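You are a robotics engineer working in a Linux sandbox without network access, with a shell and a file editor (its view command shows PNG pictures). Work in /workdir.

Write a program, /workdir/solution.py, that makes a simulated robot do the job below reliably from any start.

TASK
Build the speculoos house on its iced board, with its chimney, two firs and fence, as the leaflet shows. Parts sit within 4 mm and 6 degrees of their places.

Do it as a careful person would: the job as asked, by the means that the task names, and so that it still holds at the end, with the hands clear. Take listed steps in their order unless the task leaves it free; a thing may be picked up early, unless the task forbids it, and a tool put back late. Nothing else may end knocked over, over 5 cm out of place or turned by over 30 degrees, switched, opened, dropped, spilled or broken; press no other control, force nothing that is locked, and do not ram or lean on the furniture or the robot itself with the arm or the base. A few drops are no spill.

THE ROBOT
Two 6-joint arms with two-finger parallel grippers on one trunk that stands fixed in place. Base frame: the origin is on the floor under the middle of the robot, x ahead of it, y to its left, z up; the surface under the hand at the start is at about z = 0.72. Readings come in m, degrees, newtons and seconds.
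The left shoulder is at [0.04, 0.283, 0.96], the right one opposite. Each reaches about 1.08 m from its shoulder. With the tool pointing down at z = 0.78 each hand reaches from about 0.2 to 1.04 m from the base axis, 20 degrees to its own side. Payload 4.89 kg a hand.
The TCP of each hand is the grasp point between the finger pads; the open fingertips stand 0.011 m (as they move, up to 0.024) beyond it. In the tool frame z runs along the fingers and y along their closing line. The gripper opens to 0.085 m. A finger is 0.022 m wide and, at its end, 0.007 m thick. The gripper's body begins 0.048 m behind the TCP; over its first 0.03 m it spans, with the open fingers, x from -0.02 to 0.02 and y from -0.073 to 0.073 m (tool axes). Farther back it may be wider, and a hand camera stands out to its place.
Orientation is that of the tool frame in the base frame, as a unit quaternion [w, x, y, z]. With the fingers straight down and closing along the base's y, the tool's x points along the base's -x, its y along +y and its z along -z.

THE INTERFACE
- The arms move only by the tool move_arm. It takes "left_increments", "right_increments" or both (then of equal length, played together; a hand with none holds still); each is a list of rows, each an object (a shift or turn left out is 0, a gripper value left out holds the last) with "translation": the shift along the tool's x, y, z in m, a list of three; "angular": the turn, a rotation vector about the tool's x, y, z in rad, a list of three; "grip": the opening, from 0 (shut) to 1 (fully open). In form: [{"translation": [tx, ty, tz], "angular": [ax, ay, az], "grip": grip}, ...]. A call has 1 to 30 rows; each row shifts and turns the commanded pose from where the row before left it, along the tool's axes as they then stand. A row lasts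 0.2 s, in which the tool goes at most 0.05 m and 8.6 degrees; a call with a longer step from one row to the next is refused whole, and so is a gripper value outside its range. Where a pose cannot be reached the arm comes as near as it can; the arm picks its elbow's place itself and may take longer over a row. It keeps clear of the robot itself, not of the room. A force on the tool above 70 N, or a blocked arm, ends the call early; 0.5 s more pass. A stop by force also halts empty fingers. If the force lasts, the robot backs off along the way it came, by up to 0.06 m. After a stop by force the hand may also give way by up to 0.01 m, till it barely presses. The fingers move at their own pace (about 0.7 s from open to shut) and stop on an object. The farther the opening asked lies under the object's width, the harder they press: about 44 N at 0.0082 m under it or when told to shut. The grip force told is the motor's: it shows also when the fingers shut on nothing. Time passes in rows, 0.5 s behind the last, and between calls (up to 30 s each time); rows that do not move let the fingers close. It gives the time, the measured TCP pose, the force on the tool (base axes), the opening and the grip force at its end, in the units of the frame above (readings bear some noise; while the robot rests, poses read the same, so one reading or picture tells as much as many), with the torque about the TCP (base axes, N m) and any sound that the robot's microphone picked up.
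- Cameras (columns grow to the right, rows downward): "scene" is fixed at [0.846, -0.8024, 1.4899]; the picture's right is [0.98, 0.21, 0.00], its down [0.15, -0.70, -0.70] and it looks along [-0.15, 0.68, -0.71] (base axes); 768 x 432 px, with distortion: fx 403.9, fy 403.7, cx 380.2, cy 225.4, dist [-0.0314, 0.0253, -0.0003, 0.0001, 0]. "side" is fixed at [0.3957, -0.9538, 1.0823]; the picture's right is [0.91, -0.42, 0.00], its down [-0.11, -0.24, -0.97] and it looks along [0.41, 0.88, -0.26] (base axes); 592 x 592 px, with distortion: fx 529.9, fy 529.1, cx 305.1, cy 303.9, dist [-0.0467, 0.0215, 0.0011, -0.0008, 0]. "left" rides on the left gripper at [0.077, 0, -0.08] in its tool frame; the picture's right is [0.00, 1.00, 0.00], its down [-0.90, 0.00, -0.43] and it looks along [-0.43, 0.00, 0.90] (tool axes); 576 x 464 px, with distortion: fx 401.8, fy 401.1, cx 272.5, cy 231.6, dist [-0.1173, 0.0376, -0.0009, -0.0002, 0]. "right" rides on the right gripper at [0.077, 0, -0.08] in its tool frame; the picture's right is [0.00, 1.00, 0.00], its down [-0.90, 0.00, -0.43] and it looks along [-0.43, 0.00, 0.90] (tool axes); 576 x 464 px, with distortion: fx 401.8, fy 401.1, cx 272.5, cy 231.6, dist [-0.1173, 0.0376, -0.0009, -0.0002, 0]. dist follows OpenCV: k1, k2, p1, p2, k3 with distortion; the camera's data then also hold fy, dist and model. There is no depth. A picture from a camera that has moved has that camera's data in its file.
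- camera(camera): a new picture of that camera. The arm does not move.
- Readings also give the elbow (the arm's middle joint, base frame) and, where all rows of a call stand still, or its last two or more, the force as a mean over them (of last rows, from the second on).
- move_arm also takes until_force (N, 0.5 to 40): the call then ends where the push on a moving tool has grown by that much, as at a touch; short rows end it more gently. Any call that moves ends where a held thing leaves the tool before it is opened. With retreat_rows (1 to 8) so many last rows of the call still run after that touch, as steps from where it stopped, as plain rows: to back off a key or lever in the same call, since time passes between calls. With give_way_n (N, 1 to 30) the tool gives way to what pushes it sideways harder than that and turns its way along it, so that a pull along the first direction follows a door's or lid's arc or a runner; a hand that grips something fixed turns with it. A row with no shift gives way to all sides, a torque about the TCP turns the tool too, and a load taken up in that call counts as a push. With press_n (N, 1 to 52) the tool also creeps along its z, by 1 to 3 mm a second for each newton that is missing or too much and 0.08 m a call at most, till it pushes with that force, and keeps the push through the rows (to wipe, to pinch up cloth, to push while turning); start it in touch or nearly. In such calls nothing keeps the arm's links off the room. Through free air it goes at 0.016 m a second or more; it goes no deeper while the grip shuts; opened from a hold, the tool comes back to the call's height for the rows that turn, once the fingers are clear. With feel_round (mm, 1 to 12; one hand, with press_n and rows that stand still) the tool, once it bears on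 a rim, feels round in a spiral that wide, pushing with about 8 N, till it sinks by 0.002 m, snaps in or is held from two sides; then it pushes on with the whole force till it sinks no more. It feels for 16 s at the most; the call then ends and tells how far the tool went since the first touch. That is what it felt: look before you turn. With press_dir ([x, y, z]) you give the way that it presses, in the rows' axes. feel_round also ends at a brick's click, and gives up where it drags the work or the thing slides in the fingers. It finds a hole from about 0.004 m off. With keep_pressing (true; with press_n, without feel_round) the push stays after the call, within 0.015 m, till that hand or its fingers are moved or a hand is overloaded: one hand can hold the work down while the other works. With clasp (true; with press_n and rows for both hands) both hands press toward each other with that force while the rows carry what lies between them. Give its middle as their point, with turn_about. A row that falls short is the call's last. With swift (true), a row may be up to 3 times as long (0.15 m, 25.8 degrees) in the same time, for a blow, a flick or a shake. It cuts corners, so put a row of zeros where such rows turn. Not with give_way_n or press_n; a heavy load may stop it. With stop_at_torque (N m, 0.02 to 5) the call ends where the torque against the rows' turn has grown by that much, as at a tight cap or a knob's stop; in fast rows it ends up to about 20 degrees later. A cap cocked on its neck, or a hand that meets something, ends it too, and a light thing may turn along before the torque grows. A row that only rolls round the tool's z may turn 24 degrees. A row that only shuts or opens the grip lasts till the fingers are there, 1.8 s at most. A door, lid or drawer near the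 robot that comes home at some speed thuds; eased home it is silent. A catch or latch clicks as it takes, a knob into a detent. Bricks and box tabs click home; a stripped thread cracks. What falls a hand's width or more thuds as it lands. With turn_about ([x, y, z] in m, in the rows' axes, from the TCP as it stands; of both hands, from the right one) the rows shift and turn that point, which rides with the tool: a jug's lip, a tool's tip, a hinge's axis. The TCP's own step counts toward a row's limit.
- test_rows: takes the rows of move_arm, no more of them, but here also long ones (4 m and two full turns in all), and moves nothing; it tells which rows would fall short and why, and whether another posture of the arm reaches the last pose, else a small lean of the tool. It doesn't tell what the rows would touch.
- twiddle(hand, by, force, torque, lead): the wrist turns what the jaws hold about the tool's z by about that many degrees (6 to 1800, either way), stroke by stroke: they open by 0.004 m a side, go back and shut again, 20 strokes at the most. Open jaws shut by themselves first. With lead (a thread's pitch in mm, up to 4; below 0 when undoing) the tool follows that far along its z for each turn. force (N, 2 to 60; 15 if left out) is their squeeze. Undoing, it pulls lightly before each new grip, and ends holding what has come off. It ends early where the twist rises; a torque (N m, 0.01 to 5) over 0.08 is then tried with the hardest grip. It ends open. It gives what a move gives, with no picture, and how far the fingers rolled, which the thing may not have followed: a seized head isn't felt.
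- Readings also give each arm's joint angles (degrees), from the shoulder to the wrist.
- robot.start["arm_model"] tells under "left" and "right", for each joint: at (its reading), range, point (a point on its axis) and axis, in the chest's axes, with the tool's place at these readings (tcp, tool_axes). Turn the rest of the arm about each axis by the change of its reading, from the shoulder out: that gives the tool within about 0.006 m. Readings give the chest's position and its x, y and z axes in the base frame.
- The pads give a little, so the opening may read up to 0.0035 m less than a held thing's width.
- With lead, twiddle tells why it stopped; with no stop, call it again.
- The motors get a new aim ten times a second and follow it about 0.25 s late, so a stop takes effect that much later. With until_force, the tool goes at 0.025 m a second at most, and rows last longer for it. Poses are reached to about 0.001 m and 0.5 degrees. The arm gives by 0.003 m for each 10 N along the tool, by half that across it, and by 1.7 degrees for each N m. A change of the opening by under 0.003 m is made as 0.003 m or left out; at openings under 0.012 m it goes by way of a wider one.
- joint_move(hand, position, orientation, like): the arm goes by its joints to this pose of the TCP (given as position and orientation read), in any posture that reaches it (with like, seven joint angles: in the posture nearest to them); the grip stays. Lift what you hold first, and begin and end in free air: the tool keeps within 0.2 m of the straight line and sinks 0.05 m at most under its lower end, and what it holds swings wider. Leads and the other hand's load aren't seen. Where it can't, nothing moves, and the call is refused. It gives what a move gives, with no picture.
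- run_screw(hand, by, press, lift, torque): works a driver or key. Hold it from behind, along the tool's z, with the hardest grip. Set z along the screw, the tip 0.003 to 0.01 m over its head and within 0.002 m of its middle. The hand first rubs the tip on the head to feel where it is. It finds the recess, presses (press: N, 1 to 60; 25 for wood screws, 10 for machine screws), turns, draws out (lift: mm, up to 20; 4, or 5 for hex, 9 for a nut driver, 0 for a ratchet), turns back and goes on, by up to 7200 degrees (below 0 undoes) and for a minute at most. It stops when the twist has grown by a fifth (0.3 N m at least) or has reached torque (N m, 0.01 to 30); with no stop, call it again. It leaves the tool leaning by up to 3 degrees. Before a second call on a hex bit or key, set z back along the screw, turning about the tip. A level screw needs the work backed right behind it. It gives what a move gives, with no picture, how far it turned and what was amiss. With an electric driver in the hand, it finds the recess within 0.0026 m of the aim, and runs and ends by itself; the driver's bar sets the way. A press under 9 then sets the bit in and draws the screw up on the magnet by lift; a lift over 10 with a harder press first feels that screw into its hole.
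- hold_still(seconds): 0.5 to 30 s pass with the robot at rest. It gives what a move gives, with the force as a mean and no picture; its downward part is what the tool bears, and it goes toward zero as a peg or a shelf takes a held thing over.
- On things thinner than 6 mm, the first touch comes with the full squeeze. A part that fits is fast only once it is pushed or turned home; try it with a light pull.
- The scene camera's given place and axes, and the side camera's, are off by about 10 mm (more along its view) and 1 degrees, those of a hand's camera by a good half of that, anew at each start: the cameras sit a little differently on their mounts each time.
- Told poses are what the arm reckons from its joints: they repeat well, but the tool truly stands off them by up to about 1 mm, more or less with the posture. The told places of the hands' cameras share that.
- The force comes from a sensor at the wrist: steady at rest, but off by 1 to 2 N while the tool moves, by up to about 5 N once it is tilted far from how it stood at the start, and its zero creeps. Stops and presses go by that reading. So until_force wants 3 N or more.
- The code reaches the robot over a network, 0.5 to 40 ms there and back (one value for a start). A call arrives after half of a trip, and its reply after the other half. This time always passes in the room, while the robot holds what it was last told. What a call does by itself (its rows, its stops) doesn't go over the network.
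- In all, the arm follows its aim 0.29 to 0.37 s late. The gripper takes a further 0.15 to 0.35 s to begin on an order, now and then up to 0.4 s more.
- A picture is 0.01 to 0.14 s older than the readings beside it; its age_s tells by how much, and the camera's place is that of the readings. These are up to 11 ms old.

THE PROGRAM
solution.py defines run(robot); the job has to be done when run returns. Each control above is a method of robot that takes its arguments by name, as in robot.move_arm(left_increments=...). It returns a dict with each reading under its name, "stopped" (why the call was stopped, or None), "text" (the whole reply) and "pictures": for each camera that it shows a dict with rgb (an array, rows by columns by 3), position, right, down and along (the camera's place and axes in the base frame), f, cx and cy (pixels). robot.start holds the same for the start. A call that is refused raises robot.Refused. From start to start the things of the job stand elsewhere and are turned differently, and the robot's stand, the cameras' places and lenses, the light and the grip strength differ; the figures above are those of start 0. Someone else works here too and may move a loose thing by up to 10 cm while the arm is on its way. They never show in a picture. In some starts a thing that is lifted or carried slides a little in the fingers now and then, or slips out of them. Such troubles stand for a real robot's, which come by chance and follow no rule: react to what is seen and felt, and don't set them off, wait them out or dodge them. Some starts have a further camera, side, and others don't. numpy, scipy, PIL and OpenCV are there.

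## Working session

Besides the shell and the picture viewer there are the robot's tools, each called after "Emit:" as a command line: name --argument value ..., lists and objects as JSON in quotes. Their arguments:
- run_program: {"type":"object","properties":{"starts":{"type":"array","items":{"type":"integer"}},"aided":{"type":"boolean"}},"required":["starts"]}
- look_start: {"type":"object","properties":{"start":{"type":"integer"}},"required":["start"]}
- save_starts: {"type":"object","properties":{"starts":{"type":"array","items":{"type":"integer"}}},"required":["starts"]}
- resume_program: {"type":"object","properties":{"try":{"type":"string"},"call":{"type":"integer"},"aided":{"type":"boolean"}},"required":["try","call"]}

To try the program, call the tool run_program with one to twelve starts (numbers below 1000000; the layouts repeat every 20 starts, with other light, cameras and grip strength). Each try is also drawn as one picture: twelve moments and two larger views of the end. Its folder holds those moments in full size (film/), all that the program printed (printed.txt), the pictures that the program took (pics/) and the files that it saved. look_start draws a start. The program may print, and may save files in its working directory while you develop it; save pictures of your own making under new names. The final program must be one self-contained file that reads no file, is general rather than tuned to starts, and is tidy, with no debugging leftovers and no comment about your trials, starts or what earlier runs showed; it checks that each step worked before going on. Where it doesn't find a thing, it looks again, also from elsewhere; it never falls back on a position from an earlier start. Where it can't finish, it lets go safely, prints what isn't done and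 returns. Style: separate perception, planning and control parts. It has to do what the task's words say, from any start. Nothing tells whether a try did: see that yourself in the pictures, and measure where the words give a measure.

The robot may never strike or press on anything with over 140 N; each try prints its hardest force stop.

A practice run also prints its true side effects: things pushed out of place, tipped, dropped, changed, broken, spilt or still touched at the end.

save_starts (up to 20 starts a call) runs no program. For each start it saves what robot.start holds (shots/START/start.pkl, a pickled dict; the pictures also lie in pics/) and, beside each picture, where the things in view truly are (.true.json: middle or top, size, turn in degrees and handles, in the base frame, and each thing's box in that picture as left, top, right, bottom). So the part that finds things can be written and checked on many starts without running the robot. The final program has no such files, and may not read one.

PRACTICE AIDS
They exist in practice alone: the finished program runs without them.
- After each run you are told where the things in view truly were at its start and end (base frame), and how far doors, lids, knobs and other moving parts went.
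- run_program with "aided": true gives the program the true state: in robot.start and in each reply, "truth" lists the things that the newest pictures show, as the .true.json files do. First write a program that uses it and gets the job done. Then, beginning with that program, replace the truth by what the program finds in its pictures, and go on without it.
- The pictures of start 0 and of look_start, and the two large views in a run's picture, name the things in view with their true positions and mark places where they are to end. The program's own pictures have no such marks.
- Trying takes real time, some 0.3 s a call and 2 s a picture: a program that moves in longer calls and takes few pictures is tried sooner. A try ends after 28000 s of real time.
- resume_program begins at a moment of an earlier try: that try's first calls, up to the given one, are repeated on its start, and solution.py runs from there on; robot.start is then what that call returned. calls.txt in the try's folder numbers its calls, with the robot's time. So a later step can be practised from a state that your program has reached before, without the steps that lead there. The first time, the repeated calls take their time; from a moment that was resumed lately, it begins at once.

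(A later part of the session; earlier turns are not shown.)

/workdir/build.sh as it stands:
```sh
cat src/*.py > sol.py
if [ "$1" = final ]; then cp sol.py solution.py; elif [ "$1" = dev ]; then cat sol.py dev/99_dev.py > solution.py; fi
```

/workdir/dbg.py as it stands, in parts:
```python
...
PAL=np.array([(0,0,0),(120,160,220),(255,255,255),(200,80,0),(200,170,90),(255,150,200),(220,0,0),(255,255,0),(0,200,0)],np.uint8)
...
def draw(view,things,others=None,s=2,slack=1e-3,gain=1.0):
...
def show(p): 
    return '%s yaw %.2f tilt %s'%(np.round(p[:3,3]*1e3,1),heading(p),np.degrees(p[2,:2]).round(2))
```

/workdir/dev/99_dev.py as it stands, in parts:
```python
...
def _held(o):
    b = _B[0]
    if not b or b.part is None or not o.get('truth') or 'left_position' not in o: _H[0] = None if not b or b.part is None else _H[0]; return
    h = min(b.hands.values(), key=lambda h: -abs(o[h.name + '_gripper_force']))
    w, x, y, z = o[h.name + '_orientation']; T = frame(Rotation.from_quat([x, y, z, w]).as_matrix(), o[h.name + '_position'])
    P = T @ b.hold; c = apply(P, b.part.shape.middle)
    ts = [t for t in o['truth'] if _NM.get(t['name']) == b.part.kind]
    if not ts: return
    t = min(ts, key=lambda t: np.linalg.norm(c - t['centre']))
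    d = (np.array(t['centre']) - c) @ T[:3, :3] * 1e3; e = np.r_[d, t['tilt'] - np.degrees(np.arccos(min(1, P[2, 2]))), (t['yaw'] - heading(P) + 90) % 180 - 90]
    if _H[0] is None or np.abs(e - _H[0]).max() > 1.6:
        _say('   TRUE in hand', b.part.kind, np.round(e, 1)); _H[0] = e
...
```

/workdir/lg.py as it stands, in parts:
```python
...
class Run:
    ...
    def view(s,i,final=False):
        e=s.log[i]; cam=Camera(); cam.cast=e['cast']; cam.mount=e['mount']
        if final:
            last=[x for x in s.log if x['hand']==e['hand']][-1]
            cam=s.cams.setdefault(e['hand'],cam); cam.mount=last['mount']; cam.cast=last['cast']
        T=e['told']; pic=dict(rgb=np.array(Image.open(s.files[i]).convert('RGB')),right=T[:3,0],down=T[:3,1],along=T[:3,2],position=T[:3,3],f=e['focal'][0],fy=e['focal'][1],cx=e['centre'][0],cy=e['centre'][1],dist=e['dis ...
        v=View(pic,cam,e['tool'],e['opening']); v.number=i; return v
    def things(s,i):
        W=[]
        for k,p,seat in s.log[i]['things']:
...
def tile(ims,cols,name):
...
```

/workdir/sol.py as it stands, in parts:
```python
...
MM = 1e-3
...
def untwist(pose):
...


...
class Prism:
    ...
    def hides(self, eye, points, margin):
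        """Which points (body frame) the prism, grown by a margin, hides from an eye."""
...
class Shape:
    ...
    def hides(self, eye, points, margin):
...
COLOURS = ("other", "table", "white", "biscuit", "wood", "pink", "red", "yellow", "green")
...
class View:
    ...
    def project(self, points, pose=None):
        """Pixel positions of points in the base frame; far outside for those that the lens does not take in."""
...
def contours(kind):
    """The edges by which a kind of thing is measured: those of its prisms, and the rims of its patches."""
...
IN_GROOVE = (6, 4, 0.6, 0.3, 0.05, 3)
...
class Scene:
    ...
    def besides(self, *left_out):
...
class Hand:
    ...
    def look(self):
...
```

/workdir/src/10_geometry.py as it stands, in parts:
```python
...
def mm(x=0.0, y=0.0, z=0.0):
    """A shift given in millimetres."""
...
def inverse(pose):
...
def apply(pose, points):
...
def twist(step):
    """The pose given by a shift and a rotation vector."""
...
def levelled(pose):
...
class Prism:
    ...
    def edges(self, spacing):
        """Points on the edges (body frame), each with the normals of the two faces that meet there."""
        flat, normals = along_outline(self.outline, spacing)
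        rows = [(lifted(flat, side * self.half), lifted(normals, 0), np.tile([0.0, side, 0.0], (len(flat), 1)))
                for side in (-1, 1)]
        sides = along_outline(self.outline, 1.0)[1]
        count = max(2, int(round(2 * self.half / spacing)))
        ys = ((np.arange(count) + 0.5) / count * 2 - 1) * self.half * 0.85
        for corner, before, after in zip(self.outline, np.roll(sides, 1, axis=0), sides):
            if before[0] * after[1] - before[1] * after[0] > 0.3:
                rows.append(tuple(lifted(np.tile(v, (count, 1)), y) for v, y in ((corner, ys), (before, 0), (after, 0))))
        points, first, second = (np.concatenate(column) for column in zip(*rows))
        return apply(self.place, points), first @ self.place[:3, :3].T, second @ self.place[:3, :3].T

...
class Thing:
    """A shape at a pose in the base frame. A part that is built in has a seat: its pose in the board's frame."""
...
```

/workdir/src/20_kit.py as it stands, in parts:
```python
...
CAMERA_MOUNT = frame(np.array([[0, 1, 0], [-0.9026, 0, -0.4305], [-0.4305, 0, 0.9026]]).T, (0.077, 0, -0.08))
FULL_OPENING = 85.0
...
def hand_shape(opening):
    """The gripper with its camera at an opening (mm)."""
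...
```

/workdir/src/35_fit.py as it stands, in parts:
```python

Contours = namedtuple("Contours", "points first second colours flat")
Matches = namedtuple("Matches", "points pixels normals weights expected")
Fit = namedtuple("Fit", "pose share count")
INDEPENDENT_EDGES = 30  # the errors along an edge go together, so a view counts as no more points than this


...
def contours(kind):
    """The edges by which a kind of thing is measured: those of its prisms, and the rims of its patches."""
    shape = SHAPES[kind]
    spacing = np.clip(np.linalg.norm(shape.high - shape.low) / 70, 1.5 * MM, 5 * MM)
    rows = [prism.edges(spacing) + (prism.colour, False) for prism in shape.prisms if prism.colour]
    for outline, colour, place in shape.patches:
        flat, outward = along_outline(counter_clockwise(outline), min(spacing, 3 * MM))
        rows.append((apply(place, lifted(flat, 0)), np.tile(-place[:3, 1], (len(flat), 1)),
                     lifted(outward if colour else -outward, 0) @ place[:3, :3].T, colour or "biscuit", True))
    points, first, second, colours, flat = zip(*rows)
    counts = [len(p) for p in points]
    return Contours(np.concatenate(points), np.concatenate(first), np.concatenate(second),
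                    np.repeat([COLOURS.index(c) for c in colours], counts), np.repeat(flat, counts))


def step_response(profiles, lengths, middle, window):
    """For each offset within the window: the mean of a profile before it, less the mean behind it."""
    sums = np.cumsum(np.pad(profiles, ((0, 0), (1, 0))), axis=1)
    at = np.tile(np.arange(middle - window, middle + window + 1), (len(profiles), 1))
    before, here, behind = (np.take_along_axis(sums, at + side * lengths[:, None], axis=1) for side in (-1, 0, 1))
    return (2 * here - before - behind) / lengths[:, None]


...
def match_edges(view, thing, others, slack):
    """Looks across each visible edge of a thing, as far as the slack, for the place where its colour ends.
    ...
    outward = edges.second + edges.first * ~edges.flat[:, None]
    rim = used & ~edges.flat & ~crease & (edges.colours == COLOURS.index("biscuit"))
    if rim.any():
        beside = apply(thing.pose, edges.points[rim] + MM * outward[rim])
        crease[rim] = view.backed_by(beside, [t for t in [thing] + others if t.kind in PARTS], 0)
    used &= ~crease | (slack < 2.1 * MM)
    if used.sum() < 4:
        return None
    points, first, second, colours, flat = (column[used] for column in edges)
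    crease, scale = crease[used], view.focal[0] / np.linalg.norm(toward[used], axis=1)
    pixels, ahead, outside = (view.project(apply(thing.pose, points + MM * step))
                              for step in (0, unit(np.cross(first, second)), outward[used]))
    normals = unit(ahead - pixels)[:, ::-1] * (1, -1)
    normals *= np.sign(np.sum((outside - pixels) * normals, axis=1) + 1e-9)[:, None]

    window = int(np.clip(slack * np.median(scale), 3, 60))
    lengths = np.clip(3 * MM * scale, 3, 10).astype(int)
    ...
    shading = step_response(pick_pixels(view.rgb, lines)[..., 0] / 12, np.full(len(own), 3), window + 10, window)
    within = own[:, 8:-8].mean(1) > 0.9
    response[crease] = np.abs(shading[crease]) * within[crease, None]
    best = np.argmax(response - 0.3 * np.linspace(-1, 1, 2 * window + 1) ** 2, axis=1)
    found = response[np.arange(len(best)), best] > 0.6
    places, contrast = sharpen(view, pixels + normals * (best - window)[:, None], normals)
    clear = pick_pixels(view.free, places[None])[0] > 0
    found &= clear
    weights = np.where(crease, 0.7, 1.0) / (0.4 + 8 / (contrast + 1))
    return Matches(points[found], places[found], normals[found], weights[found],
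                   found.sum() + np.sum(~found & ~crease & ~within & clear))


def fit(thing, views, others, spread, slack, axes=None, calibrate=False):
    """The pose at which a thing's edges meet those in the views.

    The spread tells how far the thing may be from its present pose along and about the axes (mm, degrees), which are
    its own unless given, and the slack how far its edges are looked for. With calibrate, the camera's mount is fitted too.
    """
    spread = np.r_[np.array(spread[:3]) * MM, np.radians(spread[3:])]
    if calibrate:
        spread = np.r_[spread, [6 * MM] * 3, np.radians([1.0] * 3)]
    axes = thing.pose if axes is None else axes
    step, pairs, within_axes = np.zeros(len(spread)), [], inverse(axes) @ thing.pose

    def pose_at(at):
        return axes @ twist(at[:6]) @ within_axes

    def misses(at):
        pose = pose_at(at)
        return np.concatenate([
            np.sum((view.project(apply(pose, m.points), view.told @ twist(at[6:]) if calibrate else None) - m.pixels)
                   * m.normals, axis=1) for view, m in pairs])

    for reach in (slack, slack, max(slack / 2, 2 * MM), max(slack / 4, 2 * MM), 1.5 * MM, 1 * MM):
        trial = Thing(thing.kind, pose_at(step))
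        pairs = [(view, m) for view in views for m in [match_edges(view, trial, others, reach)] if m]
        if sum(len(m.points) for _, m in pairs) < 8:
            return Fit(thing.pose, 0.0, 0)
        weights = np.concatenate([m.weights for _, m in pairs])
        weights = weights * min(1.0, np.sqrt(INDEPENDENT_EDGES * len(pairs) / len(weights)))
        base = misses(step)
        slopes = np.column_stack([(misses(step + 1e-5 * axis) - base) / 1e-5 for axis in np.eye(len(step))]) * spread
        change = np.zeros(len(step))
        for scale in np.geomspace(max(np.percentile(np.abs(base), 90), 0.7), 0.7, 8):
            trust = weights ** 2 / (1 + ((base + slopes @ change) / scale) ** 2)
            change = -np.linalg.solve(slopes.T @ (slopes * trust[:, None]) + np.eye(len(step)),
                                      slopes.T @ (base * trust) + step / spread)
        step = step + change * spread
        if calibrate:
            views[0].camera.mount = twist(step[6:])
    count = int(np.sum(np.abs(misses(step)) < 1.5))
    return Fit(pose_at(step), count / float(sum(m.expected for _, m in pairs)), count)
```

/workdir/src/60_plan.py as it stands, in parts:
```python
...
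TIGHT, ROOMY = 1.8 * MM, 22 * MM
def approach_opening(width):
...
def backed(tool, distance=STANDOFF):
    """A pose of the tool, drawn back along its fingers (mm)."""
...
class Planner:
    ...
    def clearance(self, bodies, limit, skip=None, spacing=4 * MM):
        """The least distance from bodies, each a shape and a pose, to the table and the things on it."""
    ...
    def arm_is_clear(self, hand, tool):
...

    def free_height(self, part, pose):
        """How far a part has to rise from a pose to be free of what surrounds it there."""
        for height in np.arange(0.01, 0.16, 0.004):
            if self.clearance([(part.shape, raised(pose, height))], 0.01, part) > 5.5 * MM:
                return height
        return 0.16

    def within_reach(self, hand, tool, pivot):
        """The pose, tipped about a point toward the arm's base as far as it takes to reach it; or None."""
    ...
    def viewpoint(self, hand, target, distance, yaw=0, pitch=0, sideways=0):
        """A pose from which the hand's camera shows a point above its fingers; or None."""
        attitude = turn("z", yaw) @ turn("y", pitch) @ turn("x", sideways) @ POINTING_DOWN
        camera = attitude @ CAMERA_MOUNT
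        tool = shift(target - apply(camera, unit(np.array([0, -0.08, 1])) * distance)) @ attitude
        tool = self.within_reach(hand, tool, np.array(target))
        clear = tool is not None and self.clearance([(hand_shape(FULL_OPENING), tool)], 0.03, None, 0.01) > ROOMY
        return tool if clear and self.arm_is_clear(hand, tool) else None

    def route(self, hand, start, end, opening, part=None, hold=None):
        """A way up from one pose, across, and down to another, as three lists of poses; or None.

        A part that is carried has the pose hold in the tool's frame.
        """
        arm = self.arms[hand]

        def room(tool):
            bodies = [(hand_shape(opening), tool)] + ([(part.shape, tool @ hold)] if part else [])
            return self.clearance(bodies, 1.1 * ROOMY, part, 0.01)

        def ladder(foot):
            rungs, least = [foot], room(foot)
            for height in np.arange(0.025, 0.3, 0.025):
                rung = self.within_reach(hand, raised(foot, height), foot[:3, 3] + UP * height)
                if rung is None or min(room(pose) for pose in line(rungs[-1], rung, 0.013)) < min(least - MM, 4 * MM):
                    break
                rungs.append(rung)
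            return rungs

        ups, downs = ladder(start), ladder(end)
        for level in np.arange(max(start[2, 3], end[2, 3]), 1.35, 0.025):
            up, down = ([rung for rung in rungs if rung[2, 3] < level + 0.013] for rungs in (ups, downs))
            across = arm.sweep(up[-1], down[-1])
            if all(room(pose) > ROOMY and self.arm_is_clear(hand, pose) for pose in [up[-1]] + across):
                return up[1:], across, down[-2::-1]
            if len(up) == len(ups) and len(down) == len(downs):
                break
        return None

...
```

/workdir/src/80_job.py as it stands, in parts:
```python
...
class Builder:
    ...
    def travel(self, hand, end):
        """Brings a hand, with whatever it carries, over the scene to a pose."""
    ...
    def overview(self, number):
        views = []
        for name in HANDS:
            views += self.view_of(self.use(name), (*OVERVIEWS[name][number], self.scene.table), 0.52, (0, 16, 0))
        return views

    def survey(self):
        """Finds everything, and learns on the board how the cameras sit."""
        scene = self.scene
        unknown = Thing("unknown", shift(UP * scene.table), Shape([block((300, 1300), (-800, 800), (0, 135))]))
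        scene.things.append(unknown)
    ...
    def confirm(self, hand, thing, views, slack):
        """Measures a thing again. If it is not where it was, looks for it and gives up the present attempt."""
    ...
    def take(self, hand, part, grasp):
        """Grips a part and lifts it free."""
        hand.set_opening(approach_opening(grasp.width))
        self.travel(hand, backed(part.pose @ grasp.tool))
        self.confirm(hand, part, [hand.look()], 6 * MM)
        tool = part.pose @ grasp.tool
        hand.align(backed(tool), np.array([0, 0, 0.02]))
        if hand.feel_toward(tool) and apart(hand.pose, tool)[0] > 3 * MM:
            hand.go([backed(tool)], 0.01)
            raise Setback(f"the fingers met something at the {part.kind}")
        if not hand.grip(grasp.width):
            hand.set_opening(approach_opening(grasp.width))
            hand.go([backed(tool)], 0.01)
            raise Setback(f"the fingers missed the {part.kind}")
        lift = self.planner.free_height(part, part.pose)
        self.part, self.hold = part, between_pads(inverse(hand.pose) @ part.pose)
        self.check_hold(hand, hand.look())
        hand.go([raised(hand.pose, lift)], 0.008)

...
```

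View /workdir/v/a.png

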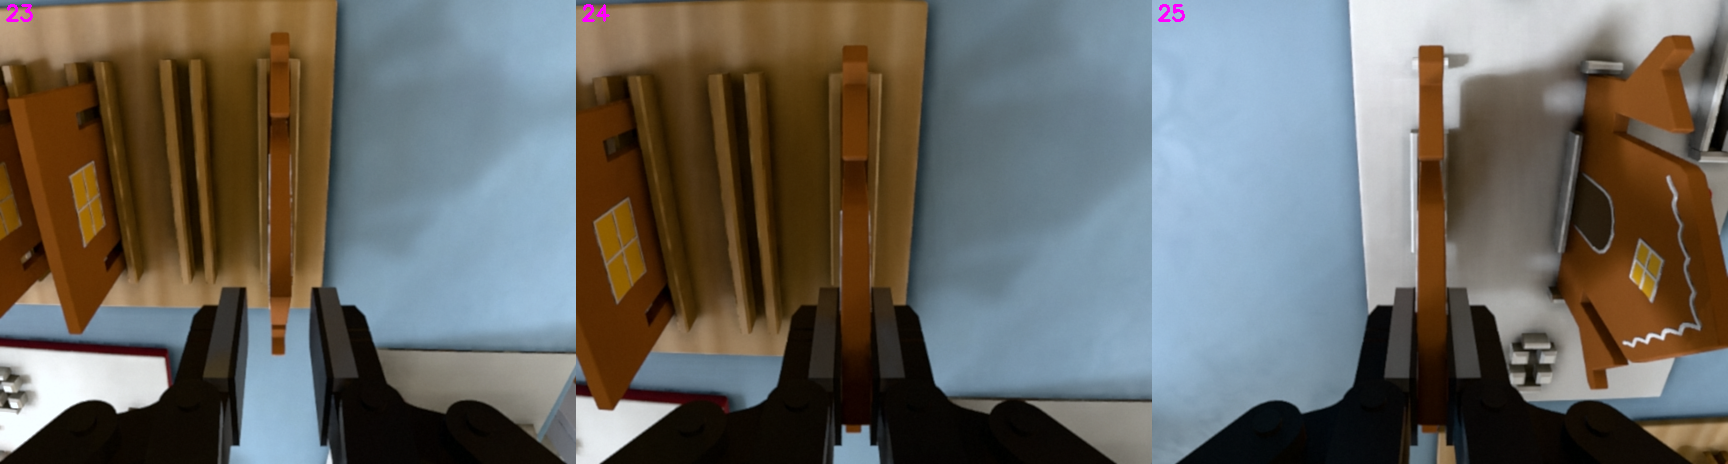

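```bash
cd /workdir; cat > ed.py <<'EOF'
def sub(f,a,b):
    f='/workdir/src/'+f if '/' not in f else f
    s=open(f).read(); assert s.count(a)==1,(f,a,s.count(a)); open(f,'w').write(s.replace(a,b))
def between(f,a,b,new):
    f='/workdir/src/'+f if '/' not in f else f
    s=open(f).read(); assert s.count(a)==1,(f,a,s.count(a)); i=s.index(a); j=s.index(b,i) if b else len(s); open(f,'w').write(s[:i]+new+s[j:])
EOF
python3 - <<'EOF'
from ed import *
sub('10_geometry.py','count = max(2, int(round(2 * self.half / spacing)))','count = max(3, int(round(4 * self.half / spacing)))')
sub('35_fit.py','''INDEPENDENT_EDGES = 30  # the errors along an edge go together, so a view counts as no more points than this
''','')
sub('35_fit.py','"points first second colours flat")','"points first second colours flat groups")')
between('35_fit.py','    points, first, second, colours, flat = zip(*rows)','def step_response','''    points, first, second, colours, flat = zip(*rows)
    counts = [len(p) for p in points]
    points, first, second = (np.concatenate(column) for column in (points, first, second))
    colours, flat = np.repeat([COLOURS.index(c) for c in colours], counts), np.repeat(flat, counts)
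    alike = np.column_stack([np.repeat(range(len(counts)), counts), np.round(np.c_[first, second], 2) * ~flat[:, None]])
    return Contours(points, first, second, colours, flat, np.unique(alike + 0.0, axis=0, return_inverse=True)[1].ravel())


''')
sub('35_fit.py','points, first, second, colours, flat = (column[used] for column in edges)','points, first, second, colours, flat, groups = (column[used] for column in edges)')
sub('35_fit.py','''    weights = np.where(crease, 0.7, 1.0) / (0.4 + 8 / (contrast + 1))
    return Matches(points[found], places[found], normals[found], weights[found],
''','''    shared_error = np.sqrt(1 + np.bincount(groups, found)[groups] / 6)
    weights = np.where(crease, 0.7, 1.0) / (0.4 + 8 / (contrast + 1)) / shared_error
    return Matches(points[found], places[found], normals[found], weights[found], ~crease[found],
''')
sub('35_fit.py','"points pixels normals weights expected"','"points pixels normals weights rim expected"')
between('35_fit.py','def fit(',None,'''def fit(thing, views, others, spread, slack, axes=None, calibrate=False):
    """The pose at which a thing's edges meet those in the views.

    The spread tells how far the thing may be from its present pose along and about the axes (mm, degrees), which are
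    its own unless given, and the slack how far its edges are looked for. The unknowns are that step, the pixels by
    which blur swells an outline and, with calibrate, the camera's mount.
    """
    spread = np.r_[np.array(spread[:3]) * MM, np.radians(spread[3:]), 0.5]
    if calibrate:
        spread = np.r_[spread, [6 * MM] * 3, np.radians([1.0] * 3)]
    axes = thing.pose if axes is None else axes
    step, pairs, within_axes = np.zeros(len(spread)), [], inverse(axes) @ thing.pose

    def pose_at(at):
        return axes @ twist(at[:6]) @ within_axes

    def misses(at):
        pose = pose_at(at)
        return np.concatenate([
            np.sum((view.project(apply(pose, m.points), view.told @ twist(at[7:]) if calibrate else None) - m.pixels)
                   * m.normals, axis=1) + at[6] * m.rim for view, m in pairs])

    for reach in (slack, slack, max(slack / 2, 2 * MM), max(slack / 4, 2 * MM), 1.5 * MM, 1 * MM):
        trial = Thing(thing.kind, pose_at(step))
        pairs = [(view, m) for view in views for m in [match_edges(view, trial, others, reach)] if m]
        if sum(len(m.points) for _, m in pairs) < 8:
            return Fit(thing.pose, 0.0, 0)
        weights = np.concatenate([m.weights for _, m in pairs])
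        base = misses(step)
        slopes = np.column_stack([(misses(step + 1e-5 * axis) - base) / 1e-5 for axis in np.eye(len(step))]) * spread
        change = np.zeros(len(step))
        for scale in np.geomspace(max(np.percentile(np.abs(base), 95), 0.7), 0.7, 8):
            trust = weights ** 2 / (1 + ((base + slopes @ change) / scale) ** 2)
            change = -np.linalg.solve(slopes.T @ (slopes * trust[:, None]) + np.eye(len(step)),
                                      slopes.T @ (base * trust) + step / spread)
        step = step + change * spread
        if calibrate:
            views[0].camera.mount = twist(step[7:])
    count = int(np.sum(np.abs(misses(step)) < 1.5))
    return Fit(pose_at(step), count / float(sum(m.expected for _, m in pairs)), count)
''')
EOF
sh build.sh dev; OMP_NUM_THREADS=1 python3 t7.py 008;  OMP_NUM_THREADS=1 python3 t7.py 009; cat > t8.py <<'EOF'
from lg import *
r=Run(9)
v=r.view(23); W=r.things(23); t=[q for q in W if q.kind=='window gable'][0]
p=levelled(t.pose); p[2,3]=r.log[23]['table']+.009
print(show(t.pose),r.log[23]['table'])
ims=[]
for dx in (-4,-2,0,2,4):
    f=fit(Thing(t.kind,p@mm(dx)),[v],[q for q in W if q is not t],IN_GROOVE,6e-3); print(show(f.pose),f[1:])
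for sl in (6e-3,2e-3):
    ims.append(draw(v,[Thing(t.kind,p)],[q for q in W if q is not t],s=4,slack=sl,gain=1.3)[:1500,900:1350])
ims.append(cv2.resize(PAL[v.labels],None,fx=4,fy=4,interpolation=0)[:1500,900:1350])
tile(ims,3,'a')
EOF
OMP_NUM_THREADS=1 python3 t8.py
```

```text
19 door gable [-0.1 -0.6  0.6] [-0.2 -0.   0. ] 0.88 101 | [-0.2 -0.5  1. ] [-0.1 -0.2  0.1] 0.85 97
20 door gable [-0.1 -0.1  0.4] [ 0.1  0.  -0. ] 0.74 81 | [ 0.4 -0.   1.1] [ 0.1 -0.5 -0. ] 0.77 88
21 door gable [-0.1 -0.2  0.6] [-0.2 -0.1 -0.1] 0.73 81 | [ 0.1 -0.2  1. ] [-0.3 -0.3 -0.1] 0.73 84
24 window gable [ 0.6 -0.   0.3] [ 0.1 -0.1 -0. ] 0.59 64 | [-0.5  0.   2. ] [0.1 0.8 0. ] 0.66 67
25 window gable [ 0.6 -0.1  0.3] [-0.1 -0.1 -0.3] 0.77 86 | [-0.4  0.   1.8] [ 0.   0.7 -0.2] 0.79 84
26 window gable [ 0.4 -0.7  0.2] [-0.4 -0.1 -0.1] 0.69 81 | [-0.5 -0.7  1.4] [-0.4  0.8 -0. ] 0.76 82
29 side wall [ 0.1 -0.2 -0. ] [-0.3 -0.   0. ] 0.82 93 | [ 1.  -0.3 -0.8] [-0.3 -0.5  0. ] 0.93 105
30 side wall [-0.9 -0.6 -0.2] [-0.2  0.1  0.1] 0.75 85 | [-1.  -0.6 -1.3] [-0.2  0.2  0.1] 0.75 83
19 door gable [ 0.  -0.7  0.6] [-0.2 -0.   0.1] 0.79 91 | [-0.  -0.6  0.9] [-0.1 -0.   0.1] 0.84 96
20 door gable [-0.1 -0.3  0.3] [-0.  0. -0.] 0.79 86 | [ 0.2 -0.3  1.4] [-0.  -0.3  0. ] 0.88 97
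21 door gable [ 0.2 -0.2  0.5] [-0.1 -0.   0. ] 0.64 70 | [ 5.3 -0.7 -5.1] [-0.3 -5.1 -0.2] 0.84 92
24 window gable [-0.1 -0.3 -0. ] [-0.  0.  0.] 0.50 48 | [-0.2 -0.5  4.3] [-0.1 -3.2 -0. ] 0.60 68
25 window gable [-0.  -0.5 -0. ] [-0.3  0.  -0.2] 0.46 46 | [ 5.9 -0.4 -0.3] [-0.3 -0.4 -0.1] 0.85 89
[879.6 261.8 727. ] yaw -87.53 tilt [0.01 0.06] 0.7190850605854531
[879.4 260.8 728.4] yaw -87.62 tilt [-0.03 -0.24] (0.7359307359307359, 170)
[879.4 260.8 728.4] yaw -87.62 tilt [-0.03 -0.24] (0.7359307359307359, 170)
[879.4 260.8 728.4] yaw -87.62 tilt [-0.03 -0.24] (0.7359307359307359, 170)
[879.4 260.8 728.4] yaw -87.62 tilt [-0.03 -0.24] (0.7359307359307359, 170)
[879.4 260.8 728.4] yaw -87.62 tilt [-0.03 -0.24] (0.7359307359307359, 170)
```

View /workdir/v/a.png

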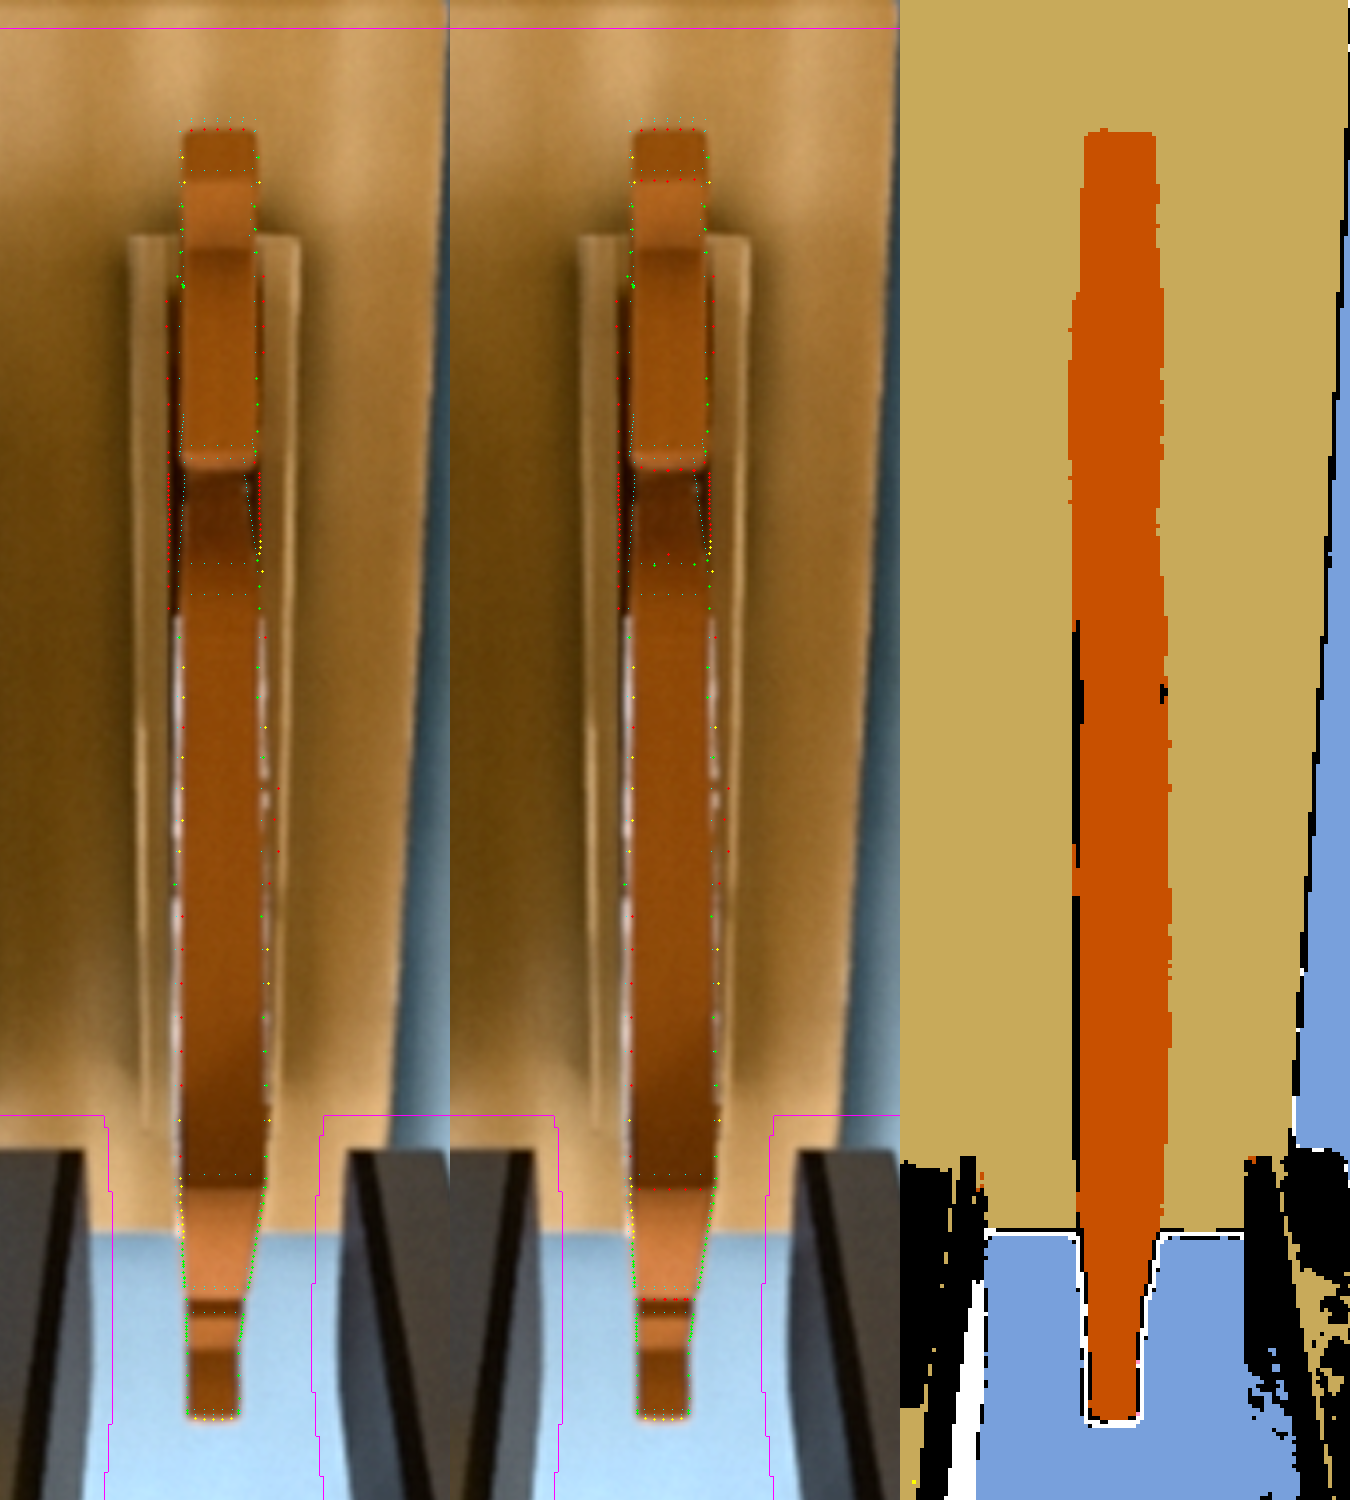

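```bash
cd /workdir; cat > t9.py <<'EOF'
from lg import *
import sys
def dd(a,b):
    s=untwist(inverse(a)@b); return '%s %s'%(np.round(s[:3]*1e3,1),np.degrees(s[3:]).round(2))
for n in sys.argv[1:]:
    r=Run(n)
    B=[t for t in r.things(len(r.log)-1) if t.kind=='board'][0]
    for ids in (range(2,8),range(8,14)):
        vs=[r.view(i) for i in ids]
        for v in vs: v.camera=vs[0].camera
        for sub_ in (vs,vs[::2],vs[1::2]):
            vs[0].camera.mount=np.eye(4)
            f=fit(Thing('board',levelled(B.pose)),sub_,[],(10,10,3,.1,.1,4),12e-3,calibrate=True)
            f=fit(Thing('board',levelled(f.pose)),sub_,[],(10,10,3,.1,.1,4),3e-3,calibrate=True)
            print(n,show(f.pose),dd(np.eye(4),vs[0].camera.mount),'%.2f'%f.share)
EOF
OMP_NUM_THREADS=1 python3 t9.py 008 009; grep -m6 'fit board \[[28]' runs/009_start0/trace.txt | cut -c1-200
```

```text
008 [697.  -38.2 731.7] yaw 89.75 tilt [0.02 0.03] [ -3.5  -1.4 -10.3] [-0.16  0.07  0.61] 0.98
008 [697.  -38.3 731.9] yaw 89.85 tilt [ 0.01 -0.  ] [ -3.1  -1.3 -10.3] [-0.16  0.04  0.5 ] 1.00
008 [697.5 -38.3 733. ] yaw 90.33 tilt [0.   0.02] [ -3.1  -1.2 -12. ] [-0.2  -0.01  0.01] 0.99
008 [695.9 -40.1 732.1] yaw 89.87 tilt [-0.    0.03] [-1.1  1.8  7.4] [ 0.29 -0.27  0.01] 1.00
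008 [695.8 -40.1 731.6] yaw 89.92 tilt [-0.02  0.01] [-1.1  1.2  7.7] [ 0.26 -0.27 -0.03] 1.00
008 [696.4 -40.1 733.3] yaw 90.39 tilt [0.02 0.04] [-2.1  2.2  6. ] [ 0.19 -0.09 -0.48] 1.00
009 [696.8 -38.4 731.2] yaw 90.02 tilt [-0.    0.03] [-2.8 -0.9 -9.9] [-0.02  0.02  0.31] 0.99
009 [696.9 -38.3 731.9] yaw 90.17 tilt [-0.   -0.02] [ -2.7  -0.6 -10.3] [-0.03  0.05  0.17] 1.00
009 [696.5 -38.  729.1] yaw 90.77 tilt [ 0. -0.] [-2.4 -2.7 -8.1] [-0.27  0.03 -0.46] 0.99
009 [695.9 -40.  731.1] yaw 90.19 tilt [-0.03 -0.01] [-1.2  1.3  8.2] [ 0.25 -0.24 -0.31] 1.00
009 [695.9 -40.1 730.5] yaw 90.26 tilt [-0.05 -0.  ] [-0.8  1.   9. ] [ 0.25 -0.31 -0.37] 1.00
009 [696.1 -40.  732.1] yaw 90.16 tilt [0.01 0.03] [-1.7  1.7  6.8] [ 0.25 -0.17 -0.29] 1.00
  37.1    fit board [2, 3, 4, 5, 6, 7] [-1.6  0.2  6.6] [-0.1  0.1 -0.5] 0.99 2121 ('[696.4 -38.4 731.5] y89.8 t[-0.1 -0.1]', '[-1.9 -2.1 -9.2] [-0.2 -0.2  0.5]')
  37.1    fit board [2, 3, 4, 5, 6, 7] [ 1.6 -0.2  6.6] [ 0.1 -0.1 -0.5] 0.86 1835 ('[696.4 -38.4 731.5] y-90.3 t[0.1 0.1]', '[-1.8 -2.2 -9.2] [-0.2 -0.2  0.5]')
  37.1    fit board [2, 3, 4, 5, 6, 7] [-0. -0.  0.] [-0.1  0.1 -0. ] 0.99 2121 ('[696.4 -38.4 731.5] y89.8 t[-0.1 -0.1]', '[-1.9 -2.1 -9.2] [-0.2 -0.2  0.5]')
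  63.5    fit board [8, 9, 10, 11, 12, 13] [-1.7  0.7 -0.4] [-0.   0.   0.4] 1.00 2101 ('[695.8 -40.1 731.1] y90.1 t[-0. -0.]', '[-0.8  1.7  8.9] [ 0.3 -0.3 -0.2]')
  63.5    fit board [8, 9, 10, 11, 12, 13] [ 1.8 -0.7 -0.4] [0.  0.  0.3] 0.86 1813 ('[695.8 -40.2 731.1] y-89.9 t[-0.  0.]', '[-0.6  1.7  8.9] [ 0.3 -0.3 -0.2]')
  63.5    fit board [8, 9, 10, 11, 12, 13] [-0.  0. -0.] [-0.  0.  0.] 1.00 2101 ('[695.8 -40.1 731.1] y90.1 t[-0. -0.]', '[-0.8  1.7  8.9] [ 0.3 -0.3 -0.2]')
```

```bash
cd /workdir; python3 - <<'EOF'
from ed import *
sub('60_plan.py','''    def route(self''','''    def side_view(self, hand, part, tool, opening):
        """A pose beside and above a grasp from which the camera sees most of the part's face; or None."""
        points, options = apply(part.pose, contours(part.kind).points[::3]), []
        for aside, back in itertools.product((-75, 75), (80, 120)):
            pose = self.within_reach(hand, tool @ mm(0, aside, -back), part.centre)
            if pose is not None and self.is_roomy(hand, pose, opening):
                eye, hidden = (pose @ CAMERA_MOUNT)[:3, 3], np.zeros(len(points), bool)
                for thing in self.scene.besides(part):
                    hidden |= thing.shape.hides(apply(inverse(thing.pose), eye), apply(inverse(thing.pose), points), 0)
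                options.append((hidden.mean() + back / 200, pose))
        return min(options, key=lambda option: option[0], default=(0, None))[1]

    def route(self''')
sub('60_plan.py','''        clear = tool is not None and self.clearance([(hand_shape(FULL_OPENING), tool)], 0.03, None, 0.01) > ROOMY
        return tool if clear and self.arm_is_clear(hand, tool) else None
''','''        return tool if tool is not None and self.is_roomy(hand, tool, FULL_OPENING) else None
''')
sub('60_plan.py','''    def free_height(self''','''    def is_roomy(self, hand, tool, opening):
        return self.clearance([(hand_shape(opening), tool)], 0.03, None, 0.01) > ROOMY and self.arm_is_clear(hand, tool)

    def free_height(self''')
sub('80_job.py','''        self.travel(hand, backed(part.pose @ grasp.tool))
        self.confirm(hand, part, [hand.look()], 6 * MM)
''','''        views = []
        beside = self.planner.side_view(hand.name, part, part.pose @ grasp.tool, approach_opening(grasp.width))
        if beside is not None:
            self.travel(hand, beside)
            views.append(hand.look())
            self.confirm(hand, part, views, 8 * MM)
        self.travel(hand, backed(part.pose @ grasp.tool))
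        self.confirm(hand, part, views + [hand.look()], 3 * MM)
''')
sub('/workdir/dev/99_dev.py',"    h = min(b.hands.values(), key=lambda h: -abs(o[h.name + '_gripper_force']))\n","    h = min(b.hands.values(), key=lambda h: -abs(o[h.name + '_gripper_force']))\n    if o[h.name + '_gripper_force'] < 1.5: return\n")
EOF
sh build.sh dev
```

```text
(no output)
```

Emit:
run_program --starts '[0]' --aided true

```text
start 0: the program ran to its end; ended at 733 s after 521 calls; force stops 0; side effects: none; picture: runs/010_start0/film.png
truly, at the start (base frame, m): iced cake board middle [0.696, -0.039, 0.731], turned 90.0 degrees; door gable middle [0.83, 0.261, 0.791], turned -88.0 degrees; window gable middle [0.88, 0.263, 0.791], turned -88.0 degrees; biscuit side wall middle [0.78, 0.259, 0.767], turned -88.0 degrees; biscuit fence middle [0.673, 0.301, 0.749], turned -88.0 degrees; biscuit roof half middle [0.707, -0.395, 0.741], turned -90.0 degrees; forked fir half middle [0.772, -0.29, 0.766], turned -90.0 degrees; pointed fir half middle [0.872, -0.29, 0.773], turned -90.0 degrees; biscuit side wall middle [0.73, 0.257, 0.767], turned -88.0 degrees; biscuit fence middle [0.677, 0.209, 0.749], turned -88.0 degrees; biscuit roof half middle [0.894, -0.41, 0.741], turned -34.0 degrees; forked fir half middle [0.722, -0.29, 0.766], turned -90.0 degrees; pointed fir half middle [0.822, -0.29, 0.773], turned -90.0 degrees; biscuit chimney middle [0.609, -0.392, 0.742], turned -52.0 degrees; biscuit wall rack middle [0.775, 0.259, 0.731], turned -88.0 degrees; biscuit roof rack middle [0.772, -0.345, 0.731], turned -90.0 degrees
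truly, at the end (base frame, m): iced cake board middle [0.696, -0.039, 0.731], turned 90.0 degrees; door gable middle [0.708, -0.038, 0.794], turned -90.0 degrees; window gable middle [0.628, -0.038, 0.794], turned -90.0 degrees; biscuit side wall middle [0.668, 0.004, 0.771], turned 0.0 degrees; biscuit fence middle [0.774, 0.023, 0.752], turned -90.0 degrees; biscuit roof half middle [0.669, 0.004, 0.835], turned 90.0 degrees; forked fir half middle [0.667, 0.079, 0.769], turned 90.0 degrees; pointed fir half middle [0.695, -0.156, 0.776], turned 0.0 degrees; biscuit side wall middle [0.668, -0.082, 0.77], turned 0.0 degrees; biscuit fence middle [0.773, -0.101, 0.752], turned -90.0 degrees; biscuit roof half middle [0.67, -0.08, 0.835], turned -90.0 degrees; forked fir half middle [0.696, -0.157, 0.769], turned 90.0 degrees; pointed fir half middle [0.668, 0.08, 0.776], turned 0.0 degrees; biscuit chimney middle [0.668, -0.038, 0.873], turned 90.0 degrees
Traceback (most recent call last):
  File "solution.py", line 1497, in run
    try: _run(_Spy(robot))
         ~~~~^^^^^^^^^^^^^
  File "solution.py", line 1422, in run
    Builder(robot).build()
    ~~~~~~~~~~~~~~~~~~~~^^
  File "solution.py", line 1414, in build
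    self.use(None)
    ~~~~~~~~^^^^^^
  File "solution.py", line 1250, in use
    return self.hands[name]
           ~~~~~~~~~~^^^^^^
KeyError: None
cpu 29 s, robot 733 s, 96 pictures
```

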